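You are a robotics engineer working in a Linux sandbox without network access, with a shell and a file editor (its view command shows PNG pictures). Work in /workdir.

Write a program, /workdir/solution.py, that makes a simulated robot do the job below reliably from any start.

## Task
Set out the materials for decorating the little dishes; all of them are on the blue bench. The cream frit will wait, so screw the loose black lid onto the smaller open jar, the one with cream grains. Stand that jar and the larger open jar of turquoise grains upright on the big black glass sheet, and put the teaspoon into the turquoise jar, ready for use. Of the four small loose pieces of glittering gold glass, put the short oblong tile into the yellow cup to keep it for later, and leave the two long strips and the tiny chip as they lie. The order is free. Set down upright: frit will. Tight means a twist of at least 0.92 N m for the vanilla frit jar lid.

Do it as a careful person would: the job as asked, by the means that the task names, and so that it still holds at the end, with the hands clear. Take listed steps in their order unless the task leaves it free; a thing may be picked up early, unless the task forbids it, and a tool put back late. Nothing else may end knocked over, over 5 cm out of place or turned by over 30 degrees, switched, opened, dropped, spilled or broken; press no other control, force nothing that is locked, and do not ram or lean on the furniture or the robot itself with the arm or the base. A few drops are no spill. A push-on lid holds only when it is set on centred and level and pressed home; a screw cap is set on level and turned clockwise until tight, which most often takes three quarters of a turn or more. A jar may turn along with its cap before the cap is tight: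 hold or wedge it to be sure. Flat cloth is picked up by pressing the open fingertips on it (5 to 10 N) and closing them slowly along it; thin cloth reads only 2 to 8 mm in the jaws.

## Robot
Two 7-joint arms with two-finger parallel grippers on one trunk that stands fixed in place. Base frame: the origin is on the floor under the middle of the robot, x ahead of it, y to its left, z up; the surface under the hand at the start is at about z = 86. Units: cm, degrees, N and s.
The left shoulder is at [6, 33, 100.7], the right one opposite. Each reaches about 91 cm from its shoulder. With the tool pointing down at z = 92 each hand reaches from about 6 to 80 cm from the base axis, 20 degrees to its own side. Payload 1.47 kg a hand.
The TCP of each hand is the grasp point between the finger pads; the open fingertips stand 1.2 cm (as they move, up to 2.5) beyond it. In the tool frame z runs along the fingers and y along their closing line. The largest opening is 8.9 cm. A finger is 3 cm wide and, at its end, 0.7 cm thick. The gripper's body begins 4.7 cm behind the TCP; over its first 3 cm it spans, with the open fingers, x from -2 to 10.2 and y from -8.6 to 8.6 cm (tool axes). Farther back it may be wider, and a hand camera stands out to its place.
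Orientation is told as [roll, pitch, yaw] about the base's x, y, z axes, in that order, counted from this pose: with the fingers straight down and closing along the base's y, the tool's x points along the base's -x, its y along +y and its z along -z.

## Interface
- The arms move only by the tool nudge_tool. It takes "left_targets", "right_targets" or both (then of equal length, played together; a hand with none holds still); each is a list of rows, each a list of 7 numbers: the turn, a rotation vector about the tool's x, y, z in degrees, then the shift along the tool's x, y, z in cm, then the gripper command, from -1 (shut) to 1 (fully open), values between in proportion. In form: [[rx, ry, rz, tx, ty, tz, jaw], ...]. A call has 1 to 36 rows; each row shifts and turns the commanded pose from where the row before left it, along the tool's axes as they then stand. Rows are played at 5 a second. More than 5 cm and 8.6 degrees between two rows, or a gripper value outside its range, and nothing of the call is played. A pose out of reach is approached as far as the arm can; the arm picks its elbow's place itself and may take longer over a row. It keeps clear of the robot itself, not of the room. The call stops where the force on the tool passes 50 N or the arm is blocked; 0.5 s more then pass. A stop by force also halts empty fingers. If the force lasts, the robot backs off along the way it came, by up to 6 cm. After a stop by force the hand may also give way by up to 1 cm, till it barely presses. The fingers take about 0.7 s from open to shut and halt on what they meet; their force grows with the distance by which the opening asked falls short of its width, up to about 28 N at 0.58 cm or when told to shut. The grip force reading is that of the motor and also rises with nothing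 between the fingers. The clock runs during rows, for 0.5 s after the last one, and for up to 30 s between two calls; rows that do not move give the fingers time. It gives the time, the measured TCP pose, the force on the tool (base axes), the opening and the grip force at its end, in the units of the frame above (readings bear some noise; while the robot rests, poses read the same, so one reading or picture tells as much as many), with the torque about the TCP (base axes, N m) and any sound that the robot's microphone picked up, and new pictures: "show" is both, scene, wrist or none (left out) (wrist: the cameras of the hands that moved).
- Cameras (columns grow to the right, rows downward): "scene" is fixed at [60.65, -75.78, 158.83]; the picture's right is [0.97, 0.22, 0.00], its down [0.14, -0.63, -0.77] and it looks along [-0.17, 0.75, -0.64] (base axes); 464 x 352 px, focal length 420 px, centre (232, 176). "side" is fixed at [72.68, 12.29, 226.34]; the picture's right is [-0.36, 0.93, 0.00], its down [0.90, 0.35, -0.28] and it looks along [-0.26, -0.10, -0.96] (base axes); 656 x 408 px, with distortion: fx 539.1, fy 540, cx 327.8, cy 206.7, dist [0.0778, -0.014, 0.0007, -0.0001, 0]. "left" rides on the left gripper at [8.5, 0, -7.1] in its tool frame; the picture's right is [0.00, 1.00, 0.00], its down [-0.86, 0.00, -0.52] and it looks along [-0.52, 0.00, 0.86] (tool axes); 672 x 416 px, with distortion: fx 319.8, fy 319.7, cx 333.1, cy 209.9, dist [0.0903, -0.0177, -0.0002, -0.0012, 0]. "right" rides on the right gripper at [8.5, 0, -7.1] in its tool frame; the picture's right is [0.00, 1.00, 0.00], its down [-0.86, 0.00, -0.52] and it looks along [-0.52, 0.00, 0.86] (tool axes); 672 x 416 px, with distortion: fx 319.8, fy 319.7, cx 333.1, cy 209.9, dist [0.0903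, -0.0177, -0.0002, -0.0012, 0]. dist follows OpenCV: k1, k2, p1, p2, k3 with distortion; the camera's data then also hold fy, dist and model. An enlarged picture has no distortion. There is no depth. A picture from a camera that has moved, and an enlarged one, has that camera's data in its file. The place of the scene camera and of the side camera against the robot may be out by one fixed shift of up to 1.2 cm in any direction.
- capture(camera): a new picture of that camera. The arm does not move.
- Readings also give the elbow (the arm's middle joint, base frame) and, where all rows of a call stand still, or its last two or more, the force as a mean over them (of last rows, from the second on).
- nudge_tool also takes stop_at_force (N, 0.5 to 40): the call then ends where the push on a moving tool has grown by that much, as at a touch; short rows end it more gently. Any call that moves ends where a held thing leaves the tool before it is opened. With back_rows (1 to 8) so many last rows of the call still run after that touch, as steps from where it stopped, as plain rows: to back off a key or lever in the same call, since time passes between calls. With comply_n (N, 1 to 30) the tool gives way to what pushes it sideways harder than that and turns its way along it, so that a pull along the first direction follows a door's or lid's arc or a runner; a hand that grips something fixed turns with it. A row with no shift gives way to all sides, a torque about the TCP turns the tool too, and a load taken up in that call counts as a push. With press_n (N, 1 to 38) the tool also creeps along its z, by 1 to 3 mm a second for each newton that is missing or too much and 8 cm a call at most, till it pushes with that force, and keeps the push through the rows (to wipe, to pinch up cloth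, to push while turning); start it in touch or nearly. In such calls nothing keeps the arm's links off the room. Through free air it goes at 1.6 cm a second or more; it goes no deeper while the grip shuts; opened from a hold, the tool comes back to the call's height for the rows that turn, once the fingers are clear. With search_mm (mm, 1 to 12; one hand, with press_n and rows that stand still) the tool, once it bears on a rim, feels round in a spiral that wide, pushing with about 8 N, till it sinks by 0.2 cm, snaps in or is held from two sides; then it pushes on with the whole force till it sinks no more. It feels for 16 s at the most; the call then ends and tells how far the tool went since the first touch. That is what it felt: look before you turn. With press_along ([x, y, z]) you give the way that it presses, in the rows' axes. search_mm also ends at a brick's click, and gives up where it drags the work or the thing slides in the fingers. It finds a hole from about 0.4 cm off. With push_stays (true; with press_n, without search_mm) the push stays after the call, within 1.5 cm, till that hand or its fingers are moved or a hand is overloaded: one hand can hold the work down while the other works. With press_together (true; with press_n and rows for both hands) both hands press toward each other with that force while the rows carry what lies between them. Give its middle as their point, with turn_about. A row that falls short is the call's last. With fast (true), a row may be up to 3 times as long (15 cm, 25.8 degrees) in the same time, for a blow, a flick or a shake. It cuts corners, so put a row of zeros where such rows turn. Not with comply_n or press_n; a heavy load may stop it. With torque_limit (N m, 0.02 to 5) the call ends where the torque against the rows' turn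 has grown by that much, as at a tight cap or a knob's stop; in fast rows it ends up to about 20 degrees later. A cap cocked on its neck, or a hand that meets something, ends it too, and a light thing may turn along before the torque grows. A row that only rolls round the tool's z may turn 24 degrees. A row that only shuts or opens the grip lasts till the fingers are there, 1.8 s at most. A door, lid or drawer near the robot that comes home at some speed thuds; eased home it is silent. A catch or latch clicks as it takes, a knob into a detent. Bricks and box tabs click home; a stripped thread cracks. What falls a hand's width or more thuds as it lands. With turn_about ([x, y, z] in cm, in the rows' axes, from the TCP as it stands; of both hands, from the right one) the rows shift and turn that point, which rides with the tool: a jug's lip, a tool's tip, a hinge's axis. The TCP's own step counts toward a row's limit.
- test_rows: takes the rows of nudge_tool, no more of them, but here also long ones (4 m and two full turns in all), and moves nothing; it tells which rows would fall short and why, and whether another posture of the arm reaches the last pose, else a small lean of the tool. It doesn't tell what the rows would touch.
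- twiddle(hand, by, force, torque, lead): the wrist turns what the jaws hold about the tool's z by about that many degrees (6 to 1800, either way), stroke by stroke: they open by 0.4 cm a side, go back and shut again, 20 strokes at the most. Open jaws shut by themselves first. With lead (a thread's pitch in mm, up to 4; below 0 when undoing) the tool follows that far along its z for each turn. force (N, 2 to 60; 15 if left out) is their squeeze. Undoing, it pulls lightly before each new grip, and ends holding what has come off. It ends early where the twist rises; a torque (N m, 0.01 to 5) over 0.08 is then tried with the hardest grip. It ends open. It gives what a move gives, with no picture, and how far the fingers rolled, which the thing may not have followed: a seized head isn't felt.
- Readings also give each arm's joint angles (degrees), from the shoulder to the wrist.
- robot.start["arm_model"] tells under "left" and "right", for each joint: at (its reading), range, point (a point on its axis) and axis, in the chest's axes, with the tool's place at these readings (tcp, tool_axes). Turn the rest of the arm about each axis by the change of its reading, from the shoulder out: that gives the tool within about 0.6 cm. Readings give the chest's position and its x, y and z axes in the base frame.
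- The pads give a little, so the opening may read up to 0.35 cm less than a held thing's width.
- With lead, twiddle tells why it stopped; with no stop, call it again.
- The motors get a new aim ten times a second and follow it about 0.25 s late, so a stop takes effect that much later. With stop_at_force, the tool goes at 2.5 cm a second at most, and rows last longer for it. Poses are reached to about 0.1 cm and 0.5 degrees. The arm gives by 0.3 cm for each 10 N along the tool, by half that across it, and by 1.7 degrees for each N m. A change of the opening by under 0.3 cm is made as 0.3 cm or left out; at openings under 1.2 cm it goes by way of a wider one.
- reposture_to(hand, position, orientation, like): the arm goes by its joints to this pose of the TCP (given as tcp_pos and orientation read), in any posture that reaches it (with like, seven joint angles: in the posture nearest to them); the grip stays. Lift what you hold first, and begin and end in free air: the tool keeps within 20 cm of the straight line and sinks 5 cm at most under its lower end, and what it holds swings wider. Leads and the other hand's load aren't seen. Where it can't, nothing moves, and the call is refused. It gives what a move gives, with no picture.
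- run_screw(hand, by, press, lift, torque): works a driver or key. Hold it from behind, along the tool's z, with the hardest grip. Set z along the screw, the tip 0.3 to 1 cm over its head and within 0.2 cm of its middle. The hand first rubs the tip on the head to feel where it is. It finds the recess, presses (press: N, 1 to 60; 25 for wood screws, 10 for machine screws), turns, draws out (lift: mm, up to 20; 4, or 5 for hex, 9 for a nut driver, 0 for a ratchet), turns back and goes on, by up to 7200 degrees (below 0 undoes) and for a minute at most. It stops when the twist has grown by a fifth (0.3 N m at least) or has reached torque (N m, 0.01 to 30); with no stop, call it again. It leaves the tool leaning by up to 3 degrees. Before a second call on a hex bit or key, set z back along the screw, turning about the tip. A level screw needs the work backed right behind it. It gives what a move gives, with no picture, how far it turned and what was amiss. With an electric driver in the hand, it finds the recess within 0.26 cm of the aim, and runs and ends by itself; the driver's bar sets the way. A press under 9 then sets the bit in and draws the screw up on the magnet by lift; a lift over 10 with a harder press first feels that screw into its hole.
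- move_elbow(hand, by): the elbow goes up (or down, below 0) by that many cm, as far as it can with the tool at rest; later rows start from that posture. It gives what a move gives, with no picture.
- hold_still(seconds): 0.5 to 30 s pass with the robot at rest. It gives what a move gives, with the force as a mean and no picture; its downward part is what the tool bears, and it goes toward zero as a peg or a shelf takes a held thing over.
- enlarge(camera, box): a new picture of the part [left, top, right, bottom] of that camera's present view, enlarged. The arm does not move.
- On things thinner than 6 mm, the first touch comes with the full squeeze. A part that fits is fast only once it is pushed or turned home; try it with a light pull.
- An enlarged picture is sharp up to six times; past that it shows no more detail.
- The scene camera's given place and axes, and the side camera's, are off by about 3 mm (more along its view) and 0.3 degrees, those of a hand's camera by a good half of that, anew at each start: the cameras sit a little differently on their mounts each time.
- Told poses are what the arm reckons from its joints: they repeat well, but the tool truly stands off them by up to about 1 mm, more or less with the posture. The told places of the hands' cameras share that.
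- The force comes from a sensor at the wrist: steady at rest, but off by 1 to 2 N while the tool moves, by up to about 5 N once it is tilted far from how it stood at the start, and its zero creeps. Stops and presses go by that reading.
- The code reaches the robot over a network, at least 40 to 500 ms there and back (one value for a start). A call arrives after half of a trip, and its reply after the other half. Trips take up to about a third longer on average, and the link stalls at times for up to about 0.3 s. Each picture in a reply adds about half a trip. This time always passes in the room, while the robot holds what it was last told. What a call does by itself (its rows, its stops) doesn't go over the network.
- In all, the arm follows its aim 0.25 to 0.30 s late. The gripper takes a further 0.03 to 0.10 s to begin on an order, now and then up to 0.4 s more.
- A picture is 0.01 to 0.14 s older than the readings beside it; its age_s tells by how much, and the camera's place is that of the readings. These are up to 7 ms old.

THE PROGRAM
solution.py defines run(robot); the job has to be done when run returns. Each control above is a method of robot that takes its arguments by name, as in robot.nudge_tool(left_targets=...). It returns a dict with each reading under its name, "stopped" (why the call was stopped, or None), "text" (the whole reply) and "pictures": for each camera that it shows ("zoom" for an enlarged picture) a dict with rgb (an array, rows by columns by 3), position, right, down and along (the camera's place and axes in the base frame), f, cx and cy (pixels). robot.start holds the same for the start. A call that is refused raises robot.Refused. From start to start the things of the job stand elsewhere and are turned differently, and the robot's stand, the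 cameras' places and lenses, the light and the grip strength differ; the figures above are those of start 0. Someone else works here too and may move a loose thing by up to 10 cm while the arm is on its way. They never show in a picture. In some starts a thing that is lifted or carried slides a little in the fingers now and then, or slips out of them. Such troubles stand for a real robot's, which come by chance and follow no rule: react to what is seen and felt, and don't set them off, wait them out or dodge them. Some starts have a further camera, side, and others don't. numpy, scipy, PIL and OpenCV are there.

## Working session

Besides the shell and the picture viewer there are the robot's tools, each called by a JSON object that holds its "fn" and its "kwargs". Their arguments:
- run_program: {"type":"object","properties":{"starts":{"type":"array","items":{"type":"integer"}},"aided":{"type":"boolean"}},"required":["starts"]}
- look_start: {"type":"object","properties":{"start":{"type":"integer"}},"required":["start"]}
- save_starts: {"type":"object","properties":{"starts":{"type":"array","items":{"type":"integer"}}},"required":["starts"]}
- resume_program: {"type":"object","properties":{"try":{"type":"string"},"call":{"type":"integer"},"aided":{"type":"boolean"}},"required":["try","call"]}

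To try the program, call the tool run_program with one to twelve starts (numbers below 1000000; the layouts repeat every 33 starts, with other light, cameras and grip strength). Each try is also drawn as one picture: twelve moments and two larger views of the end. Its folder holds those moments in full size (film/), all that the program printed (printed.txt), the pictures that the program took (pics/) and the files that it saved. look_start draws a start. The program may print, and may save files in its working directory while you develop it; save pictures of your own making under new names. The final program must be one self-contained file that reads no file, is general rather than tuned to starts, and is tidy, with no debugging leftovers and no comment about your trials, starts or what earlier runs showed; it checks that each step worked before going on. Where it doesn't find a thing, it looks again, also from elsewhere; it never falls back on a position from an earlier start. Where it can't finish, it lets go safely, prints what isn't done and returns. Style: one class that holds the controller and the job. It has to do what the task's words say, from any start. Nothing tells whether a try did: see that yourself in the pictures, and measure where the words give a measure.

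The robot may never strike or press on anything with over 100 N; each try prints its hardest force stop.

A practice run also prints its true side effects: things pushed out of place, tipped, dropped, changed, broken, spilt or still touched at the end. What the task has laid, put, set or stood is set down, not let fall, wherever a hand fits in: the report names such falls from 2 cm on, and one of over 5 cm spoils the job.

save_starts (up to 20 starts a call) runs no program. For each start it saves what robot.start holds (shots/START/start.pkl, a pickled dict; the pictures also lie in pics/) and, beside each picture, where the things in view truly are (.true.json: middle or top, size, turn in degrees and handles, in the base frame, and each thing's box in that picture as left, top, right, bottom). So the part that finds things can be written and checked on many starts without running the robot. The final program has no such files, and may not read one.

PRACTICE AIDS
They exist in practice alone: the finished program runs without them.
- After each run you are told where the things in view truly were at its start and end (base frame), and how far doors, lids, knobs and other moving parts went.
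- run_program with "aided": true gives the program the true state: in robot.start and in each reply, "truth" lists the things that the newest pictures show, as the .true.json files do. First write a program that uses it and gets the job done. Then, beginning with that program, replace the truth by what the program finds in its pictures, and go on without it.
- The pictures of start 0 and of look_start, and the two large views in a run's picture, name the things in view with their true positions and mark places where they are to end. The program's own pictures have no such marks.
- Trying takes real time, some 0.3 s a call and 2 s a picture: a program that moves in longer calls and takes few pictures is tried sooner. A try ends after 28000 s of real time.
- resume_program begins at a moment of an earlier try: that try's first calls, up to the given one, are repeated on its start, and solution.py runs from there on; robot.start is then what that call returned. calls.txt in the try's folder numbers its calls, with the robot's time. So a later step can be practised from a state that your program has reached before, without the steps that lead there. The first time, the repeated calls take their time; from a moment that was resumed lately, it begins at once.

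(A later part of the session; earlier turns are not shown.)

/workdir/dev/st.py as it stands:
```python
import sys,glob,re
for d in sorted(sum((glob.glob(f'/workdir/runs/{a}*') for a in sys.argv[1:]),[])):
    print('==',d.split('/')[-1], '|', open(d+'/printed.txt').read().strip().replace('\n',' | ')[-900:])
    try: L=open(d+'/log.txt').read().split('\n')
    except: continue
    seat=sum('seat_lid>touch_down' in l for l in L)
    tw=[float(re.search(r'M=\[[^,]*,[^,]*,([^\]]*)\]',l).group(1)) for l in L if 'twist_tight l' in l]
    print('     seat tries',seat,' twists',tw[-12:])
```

{"fn": "run_program", "kwargs": {"starts": [162,133,134,135,136,137,138,139,140,141,142,143]}}

```text
start 162: the program ran to its end; ended at 598 s after 287 calls; force stops 0; side effects: none; picture: runs/030_start162/film.png
truly, at the start (base frame, cm): dichroic glass tile middle [66.3, 13.7, 86.4], turned -123.0 degrees; frit cup middle [36.2, 33.6, 88.8], turned 29.0 degrees; vanilla frit jar middle [32.5, -17.0, 90.5], turned -75.0 degrees; big black glass sheet middle [66.4, -0.7, 86.1], turned -90.0 degrees; turquoise frit jar middle [44.7, -18.8, 91.5], turned 95.0 degrees; teaspoon middle [34.0, -36.1, 86.7], turned -13.0 degrees; vanilla frit jar lid middle [41.0, 14.0, 86.8], turned -90.0 degrees; wide dichroic glass strip middle [63.5, 12.9, 86.4], turned 129.0 degrees; small dichroic glass chip middle [66.3, 11.7, 86.4], turned 166.0 degrees; thin dichroic glass strip middle [67.5, 11.5, 86.4], turned 45.0 degrees
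truly, at the end (base frame, cm): dichroic glass tile middle [36.7, 34.1, 86.5], turned -96.0 degrees; frit cup middle [36.2, 33.6, 88.8], turned 29.0 degrees; vanilla frit jar middle [59.5, 4.6, 90.8], turned 169.0 degrees; big black glass sheet middle [66.4, -0.7, 86.1], turned -90.0 degrees; turquoise frit jar middle [58.8, -13.3, 91.8], turned 95.0 degrees; teaspoon middle [58.0, -11.5, 95.0], turned -72.0 degrees; vanilla frit jar lid middle [59.5, 4.6, 94.9], turned -102.0 degrees; wide dichroic glass strip middle [63.5, 12.9, 86.4], turned 129.0 degrees; small dichroic glass chip middle [66.3, 11.7, 86.4], turned 166.0 degrees; thin dichroic glass strip middle [67.5, 11.5, 86.4], turned 45.0 degrees; big white glass sheet middle [77.6, -12.9, 86.4], turned -90.0 degrees; long clear glass sheet middle [85.9, 20.7, 86.4], turned 53.0 degrees; narrow glue brush middle [92.5, 0.1, 86.4], turned -92.0 degrees; fused white glass blank middle [57.2, -70.5, 86.3], turned -92.0 degrees; black glass square middle [58.5, -57.5, 86.1], turned -89.0 degrees; wide wash brush middle [96.5, 12.1, 86.4], turned -88.0 degrees
truly, parts that move: kiln power switch turns from -13 (shut) to 13 (open) degrees: -13 at the start, -13 to -13 on the way, -13 at the end
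Setback in keep_tile: the tile slipped out of the fingers
Setback in start_lid: the lid would not go over the neck
Setback in stand_cream: the closed jar slipped out of the fingers
Setback in stand_cream: the closed jar slid in the fingers
While freeing the left hand: the closed jar slid in the fingers
The job is done.

start 133: the program ran to its end; ended at 415 s after 168 calls; force stops 0; side effects: none; picture: runs/030_start133/film.png
truly, at the start (base frame, cm): dichroic glass tile middle [66.3, 13.7, 86.4], turned -123.0 degrees; frit cup middle [38.6, 40.0, 88.8], turned 88.0 degrees; vanilla frit jar middle [35.0, 3.8, 90.5], turned -54.0 degrees; big black glass sheet middle [66.4, -0.7, 86.1], turned -90.0 degrees; turquoise frit jar middle [40.7, -19.1, 91.5], turned 102.0 degrees; teaspoon middle [38.2, -33.1, 86.7], turned 136.0 degrees; vanilla frit jar lid middle [41.0, 14.0, 86.8], turned -90.0 degrees
truly, at the end (base frame, cm): dichroic glass tile middle [38.3, 39.8, 86.5], turned -127.0 degrees; frit cup middle [38.6, 40.0, 88.8], turned 89.0 degrees; vanilla frit jar middle [59.2, 4.9, 90.8], turned -135.0 degrees; big black glass sheet middle [66.4, -0.7, 86.1], turned -90.0 degrees; turquoise frit jar middle [58.7, -15.1, 91.8], turned 100.0 degrees; teaspoon middle [60.0, -16.7, 95.2], turned 133.0 degrees; vanilla frit jar lid middle [59.2, 4.9, 94.9], turned -54.0 degrees; wide dichroic glass strip middle [63.5, 12.9, 86.4], turned 129.0 degrees; small dichroic glass chip middle [66.3, 11.7, 86.4], turned 166.0 degrees; thin dichroic glass strip middle [67.5, 11.5, 86.4], turned 45.0 degrees; big white glass sheet middle [77.6, -12.9, 86.4], turned -90.0 degrees; long clear glass sheet middle [85.9, 20.7, 86.4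], turned 53.0 degrees; narrow glue brush middle [92.5, 0.1, 86.4], turned -92.0 degrees; fused white glass blank middle [57.2, -70.5, 86.3], turned -92.0 degrees; black glass square middle [58.5, -57.5, 86.1], turned -89.0 degrees; wide wash brush middle [96.5, 12.1, 86.4], turned -88.0 degrees
Setback in stand_turquoise: the turquoise jar slipped out of the fingers
While freeing the right hand: the right hand fell short of its aim
The job is done.

start 134: the program ran to its end; ended at 351 s after 146 calls; force stops 0; side effects: none; picture: runs/030_start134/film.png
truly, at the start (base frame, cm): dichroic glass tile middle [66.3, 13.7, 86.4], turned -123.0 degrees; frit cup middle [37.1, 24.4, 88.8], turned 83.0 degrees; vanilla frit jar middle [35.1, -5.4, 90.5], turned 14.0 degrees; big black glass sheet middle [66.4, -0.7, 86.1], turned -90.0 degrees; turquoise frit jar middle [43.4, -18.5, 91.5], turned -156.0 degrees; teaspoon middle [39.9, -37.7, 86.7], turned 58.0 degrees; vanilla frit jar lid middle [41.0, 14.0, 86.8], turned -90.0 degrees; wide dichroic glass strip middle [63.5, 12.9, 86.4], turned 129.0 degrees; small dichroic glass chip middle [66.3, 11.7, 86.4], turned 166.0 degrees; thin dichroic glass strip middle [67.5, 11.5, 86.4], turned 45.0 degrees
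truly, at the end (base frame, cm): dichroic glass tile middle [37.1, 24.1, 86.5], turned -124.0 degrees; frit cup middle [37.2, 24.5, 88.8], turned 84.0 degrees; vanilla frit jar middle [59.3, 5.2, 90.8], turned -89.0 degrees; big black glass sheet middle [66.4, -0.7, 86.1], turned -90.0 degrees; turquoise frit jar middle [58.8, -14.6, 91.8], turned -156.0 degrees; teaspoon middle [59.5, -16.3, 95.0], turned 112.0 degrees; vanilla frit jar lid middle [59.3, 5.2, 94.9], turned -95.0 degrees; wide dichroic glass strip middle [63.5, 12.9, 86.4], turned 129.0 degrees; small dichroic glass chip middle [66.3, 11.7, 86.4], turned 166.0 degrees; thin dichroic glass strip middle [67.5, 11.5, 86.4], turned 45.0 degrees; big white glass sheet middle [77.6, -12.9, 86.4], turned -90.0 degrees; long clear glass sheet middle [85.9, 20.7, 86.4], turned 53.0 degrees; narrow glue brush middle [92.5, 0.1, 86.4], turned -92.0 degrees; fused white glass blank middle [57.2, -70.5, 86.3], turned -92.0 degrees; black glass square middle [58.5, -57.5, 86.1], turned -89.0 degrees; wide wash brush middle [96.5, 12.1, 86.4], turned -88.0 degrees
The job is done.

start 135: the program ran to its end; ended at 361 s after 154 calls; force stops 0; side effects: none; picture: runs/030_start135/film.png
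truly, at the start (base frame, cm): dichroic glass tile middle [66.3, 8.7, 86.4], turned -123.0 degrees; frit cup middle [33.0, 20.6, 88.8], turned 33.0 degrees; vanilla frit jar middle [46.2, -2.8, 90.5], turned 27.0 degrees; big black glass sheet middle [66.4, -5.7, 86.1], turned -90.0 degrees; turquoise frit jar middle [44.7, -24.6, 91.5], turned 92.0 degrees; teaspoon middle [33.5, -47.7, 86.7], turned 73.0 degrees; vanilla frit jar lid middle [41.0, 9.0, 86.8], turned -90.0 degrees
truly, at the end (base frame, cm): dichroic glass tile middle [32.9, 19.9, 86.5], turned -123.0 degrees; frit cup middle [33.3, 20.6, 88.8], turned 34.0 degrees; vanilla frit jar middle [59.5, -0.5, 90.8], turned -87.0 degrees; big black glass sheet middle [66.4, -5.7, 86.1], turned -90.0 degrees; turquoise frit jar middle [58.9, -19.8, 91.8], turned 91.0 degrees; teaspoon middle [59.0, -21.7, 95.2], turned 97.0 degrees; vanilla frit jar lid middle [59.5, -0.5, 94.9], turned -100.0 degrees; wide dichroic glass strip middle [63.5, 7.9, 86.4], turned 129.0 degrees; small dichroic glass chip middle [66.3, 6.7, 86.4], turned 166.0 degrees; thin dichroic glass strip middle [67.5, 6.5, 86.4], turned 45.0 degrees; big white glass sheet middle [77.6, -17.9, 86.4], turned -90.0 degrees; long clear glass sheet middle [85.9, 15.7, 86.4], turned 53.0 degrees; narrow glue brush middle [92.5, -4.9, 86.4], turned -92.0 degrees; black glass square middle [58.5, -62.5, 86.1], turned -89.0 degrees; fused white glass blank middle [57.2, -75.5, 86.3], turned -92.0 degrees; clear glass square middle [58.5, -50.5, 86.1], turned -93.0 degrees
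The job is done.

start 136: the program ran to its end; ended at 585 s after 224 calls; force stops 0; side effects: none; picture: runs/030_start136/film.png
truly, at the start (base frame, cm): dichroic glass tile middle [66.3, 8.7, 86.4], turned -123.0 degrees; frit cup middle [39.7, 39.8, 88.8], turned -20.0 degrees; vanilla frit jar middle [41.1, -13.9, 90.5], turned -24.0 degrees; big black glass sheet middle [66.4, -5.7, 86.1], turned -90.0 degrees; turquoise frit jar middle [46.2, -34.0, 91.5], turned 44.0 degrees; teaspoon middle [45.6, -47.3, 86.7], turned -17.0 degrees; vanilla frit jar lid middle [41.0, 9.0, 86.8], turned -90.0 degrees
truly, at the end (base frame, cm): dichroic glass tile middle [40.6, 39.9, 86.5], turned -129.0 degrees; frit cup middle [40.1, 39.7, 88.8], turned -20.0 degrees; vanilla frit jar middle [58.9, 0.0, 90.8], turned -135.0 degrees; big black glass sheet middle [66.4, -5.7, 86.1], turned -90.0 degrees; turquoise frit jar middle [58.8, -19.6, 91.8], turned 44.0 degrees; teaspoon middle [58.3, -17.9, 94.9], turned -79.0 degrees; vanilla frit jar lid middle [58.9, 0.0, 94.9], turned -94.0 degrees; wide dichroic glass strip middle [63.5, 7.9, 86.4], turned 129.0 degrees; small dichroic glass chip middle [66.3, 6.7, 86.4], turned 166.0 degrees; thin dichroic glass strip middle [67.5, 6.5, 86.4], turned 45.0 degrees; big white glass sheet middle [77.6, -17.9, 86.4], turned -90.0 degrees; long clear glass sheet middle [85.9, 15.7, 86.4], turned 53.0 degrees; narrow glue brush middle [92.5, -4.9, 86.4], turned -92.0 degrees; black glass square middle [58.5, -62.5, 86.1], turned -89.0 degrees; fused white glass blank middle [57.2, -75.5, 86.3], turned -92.0 degrees; clear glass square middle [58.5, -50.5, 86.1], turned -93.0 degrees
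truly, parts that move: kiln power switch turns from -13 (shut) to 13 (open) degrees: -13 at the start, -13 to -13 on the way, -13 at the end
Setback in keep_tile: the tile slipped out of the fingers
Setback in put_spoon: the spoon slipped out of the fingers
Setback in start_lid: the lid slid in the fingers
The job is done.

start 137: the program ran to its end; ended at 362 s after 159 calls; force stops 0; side effects: none; picture: runs/030_start137/film.png
truly, at the start (base frame, cm): dichroic glass tile middle [66.3, 18.7, 86.4], turned -123.0 degrees; frit cup middle [44.8, 47.2, 88.8], turned -68.0 degrees; vanilla frit jar middle [46.5, 5.9, 90.5], turned -136.0 degrees; big black glass sheet middle [66.4, 4.3, 86.1], turned -90.0 degrees; turquoise frit jar middle [31.4, -17.0, 91.5], turned 112.0 degrees; teaspoon middle [39.4, -42.9, 86.7], turned 152.0 degrees; vanilla frit jar lid middle [41.0, 19.0, 86.8], turned -90.0 degrees
truly, at the end (base frame, cm): dichroic glass tile middle [44.9, 46.7, 86.5], turned -118.0 degrees; frit cup middle [45.0, 47.2, 88.8], turned -68.0 degrees; vanilla frit jar middle [59.1, 9.8, 90.8], turned 116.0 degrees; big black glass sheet middle [66.4, 4.3, 86.1], turned -90.0 degrees; turquoise frit jar middle [59.0, -9.6, 91.8], turned 107.0 degrees; teaspoon middle [60.7, -10.5, 95.1], turned 146.0 degrees; vanilla frit jar lid middle [59.1, 9.8, 94.9], turned -96.0 degrees; wide dichroic glass strip middle [63.5, 17.9, 86.4], turned 129.0 degrees; small dichroic glass chip middle [66.3, 16.7, 86.4], turned 166.0 degrees; thin dichroic glass strip middle [67.5, 16.5, 86.4], turned 45.0 degrees; big white glass sheet middle [77.6, -7.9, 86.4], turned -90.0 degrees; long clear glass sheet middle [85.9, 25.7,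 86.4], turned 53.0 degrees; narrow glue brush middle [92.5, 5.1, 86.4], turned -92.0 degrees; fused white glass blank middle [57.2, -65.5, 86.3], turned -92.0 degrees; black glass square middle [58.5, -52.5, 86.1], turned -89.0 degrees; kiln door middle [70.2, -86.9, 114.5], turned to 0.0 degrees (shut 0.0, open 110.0)
truly, parts that move: kiln power switch turns from -13 (shut) to 13 (open) degrees: -13 at the start, -13 to -13 on the way, -13 at the end; kiln door turns from 0 (shut) to 110 (open) degrees: 0 at the start, 0 to 0 on the way, 0 at the end
The job is done.

start 138: the program ran to its end; ended at 412 s after 169 calls; force stops 0; side effects: none; picture: runs/030_start138/film.png
truly, at the start (base frame, cm): dichroic glass tile middle [66.3, 13.7, 86.4], turned -123.0 degrees; frit cup middle [28.2, 39.5, 88.8], turned -18.0 degrees; vanilla frit jar middle [36.3, -19.7, 90.5], turned 104.0 degrees; big black glass sheet middle [66.4, -0.7, 86.1], turned -90.0 degrees; turquoise frit jar middle [42.1, -36.1, 91.5], turned -176.0 degrees; teaspoon middle [32.7, -43.6, 86.7], turned 180.0 degrees; vanilla frit jar lid middle [41.0, 14.0, 86.8], turned -90.0 degrees; wide dichroic glass strip middle [63.5, 12.9, 86.4], turned 129.0 degrees; small dichroic glass chip middle [66.3, 11.7, 86.4], turned 166.0 degrees; thin dichroic glass strip middle [67.5, 11.5, 86.4], turned 45.0 degrees
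truly, at the end (base frame, cm): dichroic glass tile middle [28.1, 39.4, 86.5], turned -121.0 degrees; frit cup middle [28.1, 39.5, 88.8], turned -17.0 degrees; vanilla frit jar middle [59.3, 4.7, 90.8], turned -5.0 degrees; big black glass sheet middle [66.4, -0.7, 86.1], turned -90.0 degrees; turquoise frit jar middle [59.0, -14.7, 91.8], turned -174.0 degrees; teaspoon middle [60.2, -13.3, 95.1], turned -140.0 degrees; vanilla frit jar lid middle [59.3, 4.7, 94.9], turned -96.0 degrees; wide dichroic glass strip middle [63.5, 12.9, 86.4], turned 129.0 degrees; small dichroic glass chip middle [66.3, 11.7, 86.4], turned 166.0 degrees; thin dichroic glass strip middle [67.5, 11.5, 86.4], turned 45.0 degrees; big white glass sheet middle [77.6, -12.9, 86.4], turned -90.0 degrees; long clear glass sheet middle [85.9, 20.7, 86.4], turned 53.0 degrees; narrow glue brush middle [92.5, 0.1, 86.4], turned -92.0 degrees; fused white glass blank middle [57.2, -70.5, 86.3], turned -92.0 degrees; black glass square middle [58.5, -57.5, 86.1], turned -89.0 degrees; wide wash brush middle [96.5, 12.1, 86.4], turned -88.0 degrees
truly, parts that move: kiln power switch turns from -13 (shut) to 13 (open) degrees: -13 at the start, -13 to -13 on the way, -13 at the end
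The job is done.

start 139: the program ran to its end; ended at 392 s after 171 calls; force stops 0; side effects: none; picture: runs/030_start139/film.png
truly, at the start (base frame, cm): dichroic glass tile middle [66.3, 18.7, 86.4], turned -123.0 degrees; frit cup middle [59.7, 28.9, 88.8], turned -63.0 degrees; vanilla frit jar middle [29.3, 20.6, 90.5], turned -132.0 degrees; big black glass sheet middle [66.4, 4.3, 86.1], turned -90.0 degrees; turquoise frit jar middle [44.2, -20.6, 91.5], turned 66.0 degrees; teaspoon middle [29.5, -9.1, 86.7], turned 129.0 degrees; vanilla frit jar lid middle [41.0, 19.0, 86.8], turned -90.0 degrees; white glass square middle [58.5, -28.5, 86.1], turned -88.0 degrees
truly, at the end (base frame, cm): dichroic glass tile middle [60.1, 29.2, 86.5], turned -125.0 degrees; frit cup middle [59.8, 28.9, 88.8], turned -63.0 degrees; vanilla frit jar middle [59.5, 10.5, 90.8], turned 136.0 degrees; big black glass sheet middle [66.4, 4.3, 86.1], turned -90.0 degrees; turquoise frit jar middle [59.2, -9.4, 91.8], turned 66.0 degrees; teaspoon middle [60.8, -10.3, 95.3], turned 146.0 degrees; vanilla frit jar lid middle [59.5, 10.5, 94.9], turned -85.0 degrees; wide dichroic glass strip middle [63.5, 17.9, 86.4], turned 129.0 degrees; small dichroic glass chip middle [66.3, 16.7, 86.4], turned 166.0 degrees; thin dichroic glass strip middle [67.5, 16.5, 86.4], turned 45.0 degrees; big white glass sheet middle [77.6, -7.9, 86.4], turned -90.0 degrees; long clear glass sheet middle [85.9, 25.7, 86.4], turned 53.0 degrees; narrow glue brush middle [92.5, 5.1, 86.4], turned -92.0 degrees; fused white glass blank middle [57.2, -65.5, 86.3], turned -92.0 degrees; black glass square middle [58.5, -52.5, 86.1], turned -89.0 degrees; kiln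 door middle [70.2, -86.9, 114.5], turned to 0.0 degrees (shut 0.0, open 110.0)
truly, parts that move: kiln door turns from 0 (shut) to 110 (open) degrees: 0 at the start, 0 to 0 on the way, 0 at the end
Setback in keep_tile: the tile slipped out of the fingers
The job is done.

start 140: the program ran to its end; ended at 494 s after 193 calls; force stops 0; side effects: none; picture: runs/030_start140/film.png
truly, at the start (base frame, cm): dichroic glass tile middle [66.3, 13.7, 86.4], turned -123.0 degrees; frit cup middle [55.8, 34.3, 88.8], turned -17.0 degrees; vanilla frit jar middle [28.6, -3.9, 90.5], turned -71.0 degrees; big black glass sheet middle [66.4, -0.7, 86.1], turned -90.0 degrees; turquoise frit jar middle [38.2, -19.1, 91.5], turned -96.0 degrees; teaspoon middle [36.2, -45.2, 86.7], turned 87.0 degrees; vanilla frit jar lid middle [41.0, 14.0, 86.8], turned -90.0 degrees
truly, at the end (base frame, cm): dichroic glass tile middle [56.0, 34.4, 86.5], turned -118.0 degrees; frit cup middle [55.9, 34.3, 88.8], turned -17.0 degrees; vanilla frit jar middle [59.0, 5.6, 90.8], turned 177.0 degrees; big black glass sheet middle [66.4, -0.7, 86.1], turned -90.0 degrees; turquoise frit jar middle [58.7, -15.0, 91.8], turned -96.0 degrees; teaspoon middle [59.0, -16.9, 95.2], turned 107.0 degrees; vanilla frit jar lid middle [59.0, 5.6, 94.9], turned -97.0 degrees; wide dichroic glass strip middle [63.5, 12.9, 86.4], turned 129.0 degrees; small dichroic glass chip middle [66.3, 11.7, 86.4], turned 167.0 degrees; thin dichroic glass strip middle [67.5, 11.5, 86.4], turned 45.0 degrees; big white glass sheet middle [77.6, -12.9, 86.4], turned -90.0 degrees; long clear glass sheet middle [85.9, 20.7, 86.4], turned 53.0 degrees; narrow glue brush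 middle [92.5, 0.1, 86.4], turned -92.0 degrees; fused white glass blank middle [57.2, -70.5, 86.3], turned -92.0 degrees; black glass square middle [58.5, -57.5, 86.1], turned -89.0 degrees; wide wash brush middle [96.5, 12.1, 86.4], turned -88.0 degrees
truly, parts that move: kiln power switch turns from -13 (shut) to 13 (open) degrees: -13 at the start, -13 to -13 on the way, -13 at the end
Setback in start_lid: the lid slid in the fingers
The job is done.

start 141: the program ran to its end; ended at 369 s after 146 calls; force stops 0; side effects: none; picture: runs/030_start141/film.png
truly, at the start (base frame, cm): dichroic glass tile middle [66.3, 13.7, 86.4], turned -123.0 degrees; frit cup middle [52.2, 26.1, 88.8], turned -70.0 degrees; vanilla frit jar middle [30.7, 1.2, 90.5], turned 74.0 degrees; big black glass sheet middle [66.4, -0.7, 86.1], turned -90.0 degrees; turquoise frit jar middle [41.9, -17.1, 91.5], turned 37.0 degrees; teaspoon middle [43.6, -51.1, 86.7], turned -76.0 degrees; vanilla frit jar lid middle [41.0, 14.0, 86.8], turned -90.0 degrees; wide dichroic glass strip middle [63.5, 12.9, 86.4], turned 129.0 degrees; small dichroic glass chip middle [66.3, 11.7, 86.4], turned 166.0 degrees; thin dichroic glass strip middle [67.5, 11.5, 86.4], turned 45.0 degrees
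truly, at the end (base frame, cm): dichroic glass tile middle [52.3, 26.5, 86.5], turned -128.0 degrees; frit cup middle [52.1, 26.3, 88.8], turned -70.0 degrees; vanilla frit jar middle [59.4, 5.4, 90.8], turned -33.0 degrees; big black glass sheet middle [66.4, -0.7, 86.1], turned -90.0 degrees; turquoise frit jar middle [58.8, -15.0, 91.8], turned 37.0 degrees; teaspoon middle [58.4, -13.1, 95.2], turned -79.0 degrees; vanilla frit jar lid middle [59.4, 5.4, 94.9], turned -96.0 degrees; wide dichroic glass strip middle [63.5, 12.9, 86.4], turned 129.0 degrees; small dichroic glass chip middle [66.3, 11.7, 86.4], turned 166.0 degrees; thin dichroic glass strip middle [67.5, 11.5, 86.4], turned 45.0 degrees; big white glass sheet middle [77.6, -12.9, 86.4], turned -90.0 degrees; long clear glass sheet middle [85.9, 20.7, 86.4], turned 53.0 degrees; narrow glue brush middle [92.5, 0.1, 86.4], turned -92.0 degrees; fused white glass blank middle [57.2, -70.5, 86.3], turned -92.0 degrees; black glass square middle [58.5, -57.5, 86.1], turned -89.0 degrees; wide wash brush middle [96.5, 12.1, 86.4], turned -88.0 degrees
The job is done.

start 142: the program ran to its end; ended at 363 s after 144 calls; force stops 0; side effects: none; picture: runs/030_start142/film.png
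truly, at the start (base frame, cm): dichroic glass tile middle [66.3, 18.7, 86.4], turned -123.0 degrees; frit cup middle [44.0, 42.7, 88.8], turned -114.0 degrees; vanilla frit jar middle [41.6, 0.2, 90.5], turned 67.0 degrees; big black glass sheet middle [66.4, 4.3, 86.1], turned -90.0 degrees; turquoise frit jar middle [36.2, -15.7, 91.5], turned -68.0 degrees; teaspoon middle [32.9, -32.8, 86.7], turned -152.0 degrees; vanilla frit jar lid middle [41.0, 19.0, 86.8], turned -90.0 degrees
truly, at the end (base frame, cm): dichroic glass tile middle [44.3, 43.0, 86.5], turned -124.0 degrees; frit cup middle [44.1, 42.9, 88.8], turned -114.0 degrees; vanilla frit jar middle [59.4, 9.8, 90.8], turned -20.0 degrees; big black glass sheet middle [66.4, 4.3, 86.1], turned -90.0 degrees; turquoise frit jar middle [58.4, -9.7, 91.8], turned -68.0 degrees; teaspoon middle [59.6, -8.0, 95.3], turned -126.0 degrees; vanilla frit jar lid middle [59.4, 9.8, 94.9], turned -74.0 degrees; wide dichroic glass strip middle [63.5, 17.9, 86.4], turned 129.0 degrees; small dichroic glass chip middle [66.3, 16.7, 86.4], turned 166.0 degrees; thin dichroic glass strip middle [67.5, 16.5, 86.4], turned 45.0 degrees; big white glass sheet middle [77.6, -7.9, 86.4], turned -90.0 degrees; long clear glass sheet middle [85.9, 25.7, 86.4], turned 53.0 degrees; narrow glue brush middle [92.5, 5.1, 86.4], turned -92.0 degrees; fused white glass blank middle [57.2, -65.5, 86.3], turned -92.0 degrees; black glass square middle [58.5, -52.5, 86.1], turned -89.0 degrees; kiln door middle [70.1, -86.9, 114.5], turned to 0.0 degrees (shut 0.0, open 110.0)
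truly, parts that move: kiln door turns from 0 (shut) to 110 (open) degrees: 0 at the start, 0 to 0 on the way, 0 at the end; kiln power switch turns from -13 (shut) to 13 (open) degrees: -13 at the start, -13 to -13 on the way, -13 at the end
The job is done.

start 143: the program ran to its end; ended at 372 s after 148 calls; force stops 0; side effects: none; picture: runs/030_start143/film.png
truly, at the start (base frame, cm): dichroic glass tile middle [66.3, 18.7, 86.4], turned -123.0 degrees; frit cup middle [43.3, 57.3, 88.8], turned -158.0 degrees; vanilla frit jar middle [30.1, 9.1, 90.5], turned -54.0 degrees; big black glass sheet middle [66.4, 4.3, 86.1], turned -90.0 degrees; turquoise frit jar middle [40.2, -5.1, 91.5], turned -50.0 degrees; teaspoon middle [33.2, -25.4, 86.7], turned 66.0 degrees; vanilla frit jar lid middle [41.0, 19.0, 86.8], turned -90.0 degrees; white glass square middle [58.5, -28.5, 86.1], turned -88.0 degrees
truly, at the end (base frame, cm): dichroic glass tile middle [42.9, 57.1, 86.5], turned -126.0 degrees; frit cup middle [43.2, 57.4, 88.8], turned -158.0 degrees; vanilla frit jar middle [59.1, 9.9, 90.8], turned -137.0 degrees; big black glass sheet middle [66.4, 4.3, 86.1], turned -90.0 degrees; turquoise frit jar middle [59.1, -9.3, 91.8], turned -50.0 degrees; teaspoon middle [59.5, -11.3, 95.5], turned 105.0 degrees; vanilla frit jar lid middle [59.1, 9.9, 94.9], turned -74.0 degrees; wide dichroic glass strip middle [63.5, 17.9, 86.4], turned 129.0 degrees; small dichroic glass chip middle [66.3, 16.7, 86.4], turned 166.0 degrees; thin dichroic glass strip middle [67.5, 16.5, 86.4], turned 45.0 degrees; big white glass sheet middle [77.6, -7.9, 86.4], turned -90.0 degrees; long clear glass sheet middle [85.9, 25.7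, 86.4], turned 53.0 degrees; narrow glue brush middle [92.5, 5.1, 86.4], turned -92.0 degrees; fused white glass blank middle [57.2, -65.5, 86.3], turned -92.0 degrees; black glass square middle [58.5, -52.5, 86.1], turned -89.0 degrees; kiln door middle [70.1, -86.9, 114.5], turned to 0.0 degrees (shut 0.0, open 110.0)
truly, parts that move: kiln door turns from 0 (shut) to 110 (open) degrees: 0 at the start, 0 to 0 on the way, 0 at the end; kiln power switch turns from -13 (shut) to 13 (open) degrees: -13 at the start, -13 to -13 on the way, -13 at the end
The job is done.
```

```bash
cd /workdir; ls; python3 dev/st.py 030; wc -l src/*.py solution.py
```

```text
dev
pics
runs
shots
solution.py
src
src_015
src_018
src_026
src_029
src_alt
start0
== 030_start133 | Setback in stand_turquoise: the turquoise jar slipped out of the fingers | While freeing the right hand: the right hand fell short of its aim | The job is done.
     seat tries 2  twists [0.06, 0.06, 0.06, 0.33, 0.01, 1.05, 0.83, 1.09, 1.24]
== 030_start134 | The job is done.
     seat tries 1  twists [0.05, 0.05, 0.04, 0.06, 0.0, -0.01, 0.03, 0.72, 1.2]
== 030_start135 | The job is done.
     seat tries 3  twists [0.06, 0.06, 0.06, 0.05, 0.0, 0.01, 0.05, 0.68, 1.13, 1.24]
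== 030_start136 | Setback in keep_tile: the tile slipped out of the fingers | Setback in put_spoon: the spoon slipped out of the fingers | Setback in start_lid: the lid slid in the fingers | The job is done.
     seat tries 3  twists [0.02, 0.06, 0.01, 0.0, 0.03, 0.06, 0.63, 0.73, 0.0, 1.01, 1.14, 1.29]
== 030_start137 | The job is done.
     seat tries 4  twists [0.05, 0.03, 0.05, 0.07, -0.01, 0.04, 0.35, 0.8, 1.23]
== 030_start138 | The job is done.
     seat tries 3  twists [0.01, 0.01, 0.03, 0.02, 0.01, 0.06, 0.06, 0.27, 0.23, 0.0, 1.0, 1.18]
== 030_start139 | Setback in keep_tile: the tile slipped out of the fingers | The job is done.
     seat tries 1  twists [0.06, 0.06, 0.03, 0.06, 0.01, 0.39, 1.07, 1.19]
== 030_start140 | Setback in start_lid: the lid slid in the fingers | The job is done.
     seat tries 4  twists [0.06, 0.05, 0.05, 0.05, -0.01, 0.04, 0.04, 0.03, 0.13, -0.01, 0.98, 1.15]
== 030_start141 | The job is done.
     seat tries 1  twists [0.06, 0.04, 0.06, 0.06, -0.01, 0.04, 0.04, 0.75, 1.14]
== 030_start142 | The job is done.
     seat tries 1  twists [0.0, 0.06, 0.07, 0.07, 0.0, 0.4, 1.15]
== 030_start143 | The job is done.
     seat tries 1  twists [0.08, 0.07, 0.07, 0.06, 0.01, 0.8, 1.09, 1.29]
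== 030_start162 | Setback in keep_tile: the tile slipped out of the fingers | Setback in start_lid: the lid would not go over the neck | Setback in stand_cream: the closed jar slipped out of the fingers | Setback in stand_cream: the closed jar slid in the fingers | While freeing the left hand: the closed jar slid in the fingers | The job is done.
     seat tries 13  twists [0.03, 0.01, 0.0, 0.0, 0.07, 0.03, 0.07, 0.02, 0.5, 0.83, 1.03, 1.25]
   201 src/a_head.py
   273 src/b_motion.py
   307 src/c_vision.py
   470 src/d_job.py
  1304 solution.py
  2555 total
```

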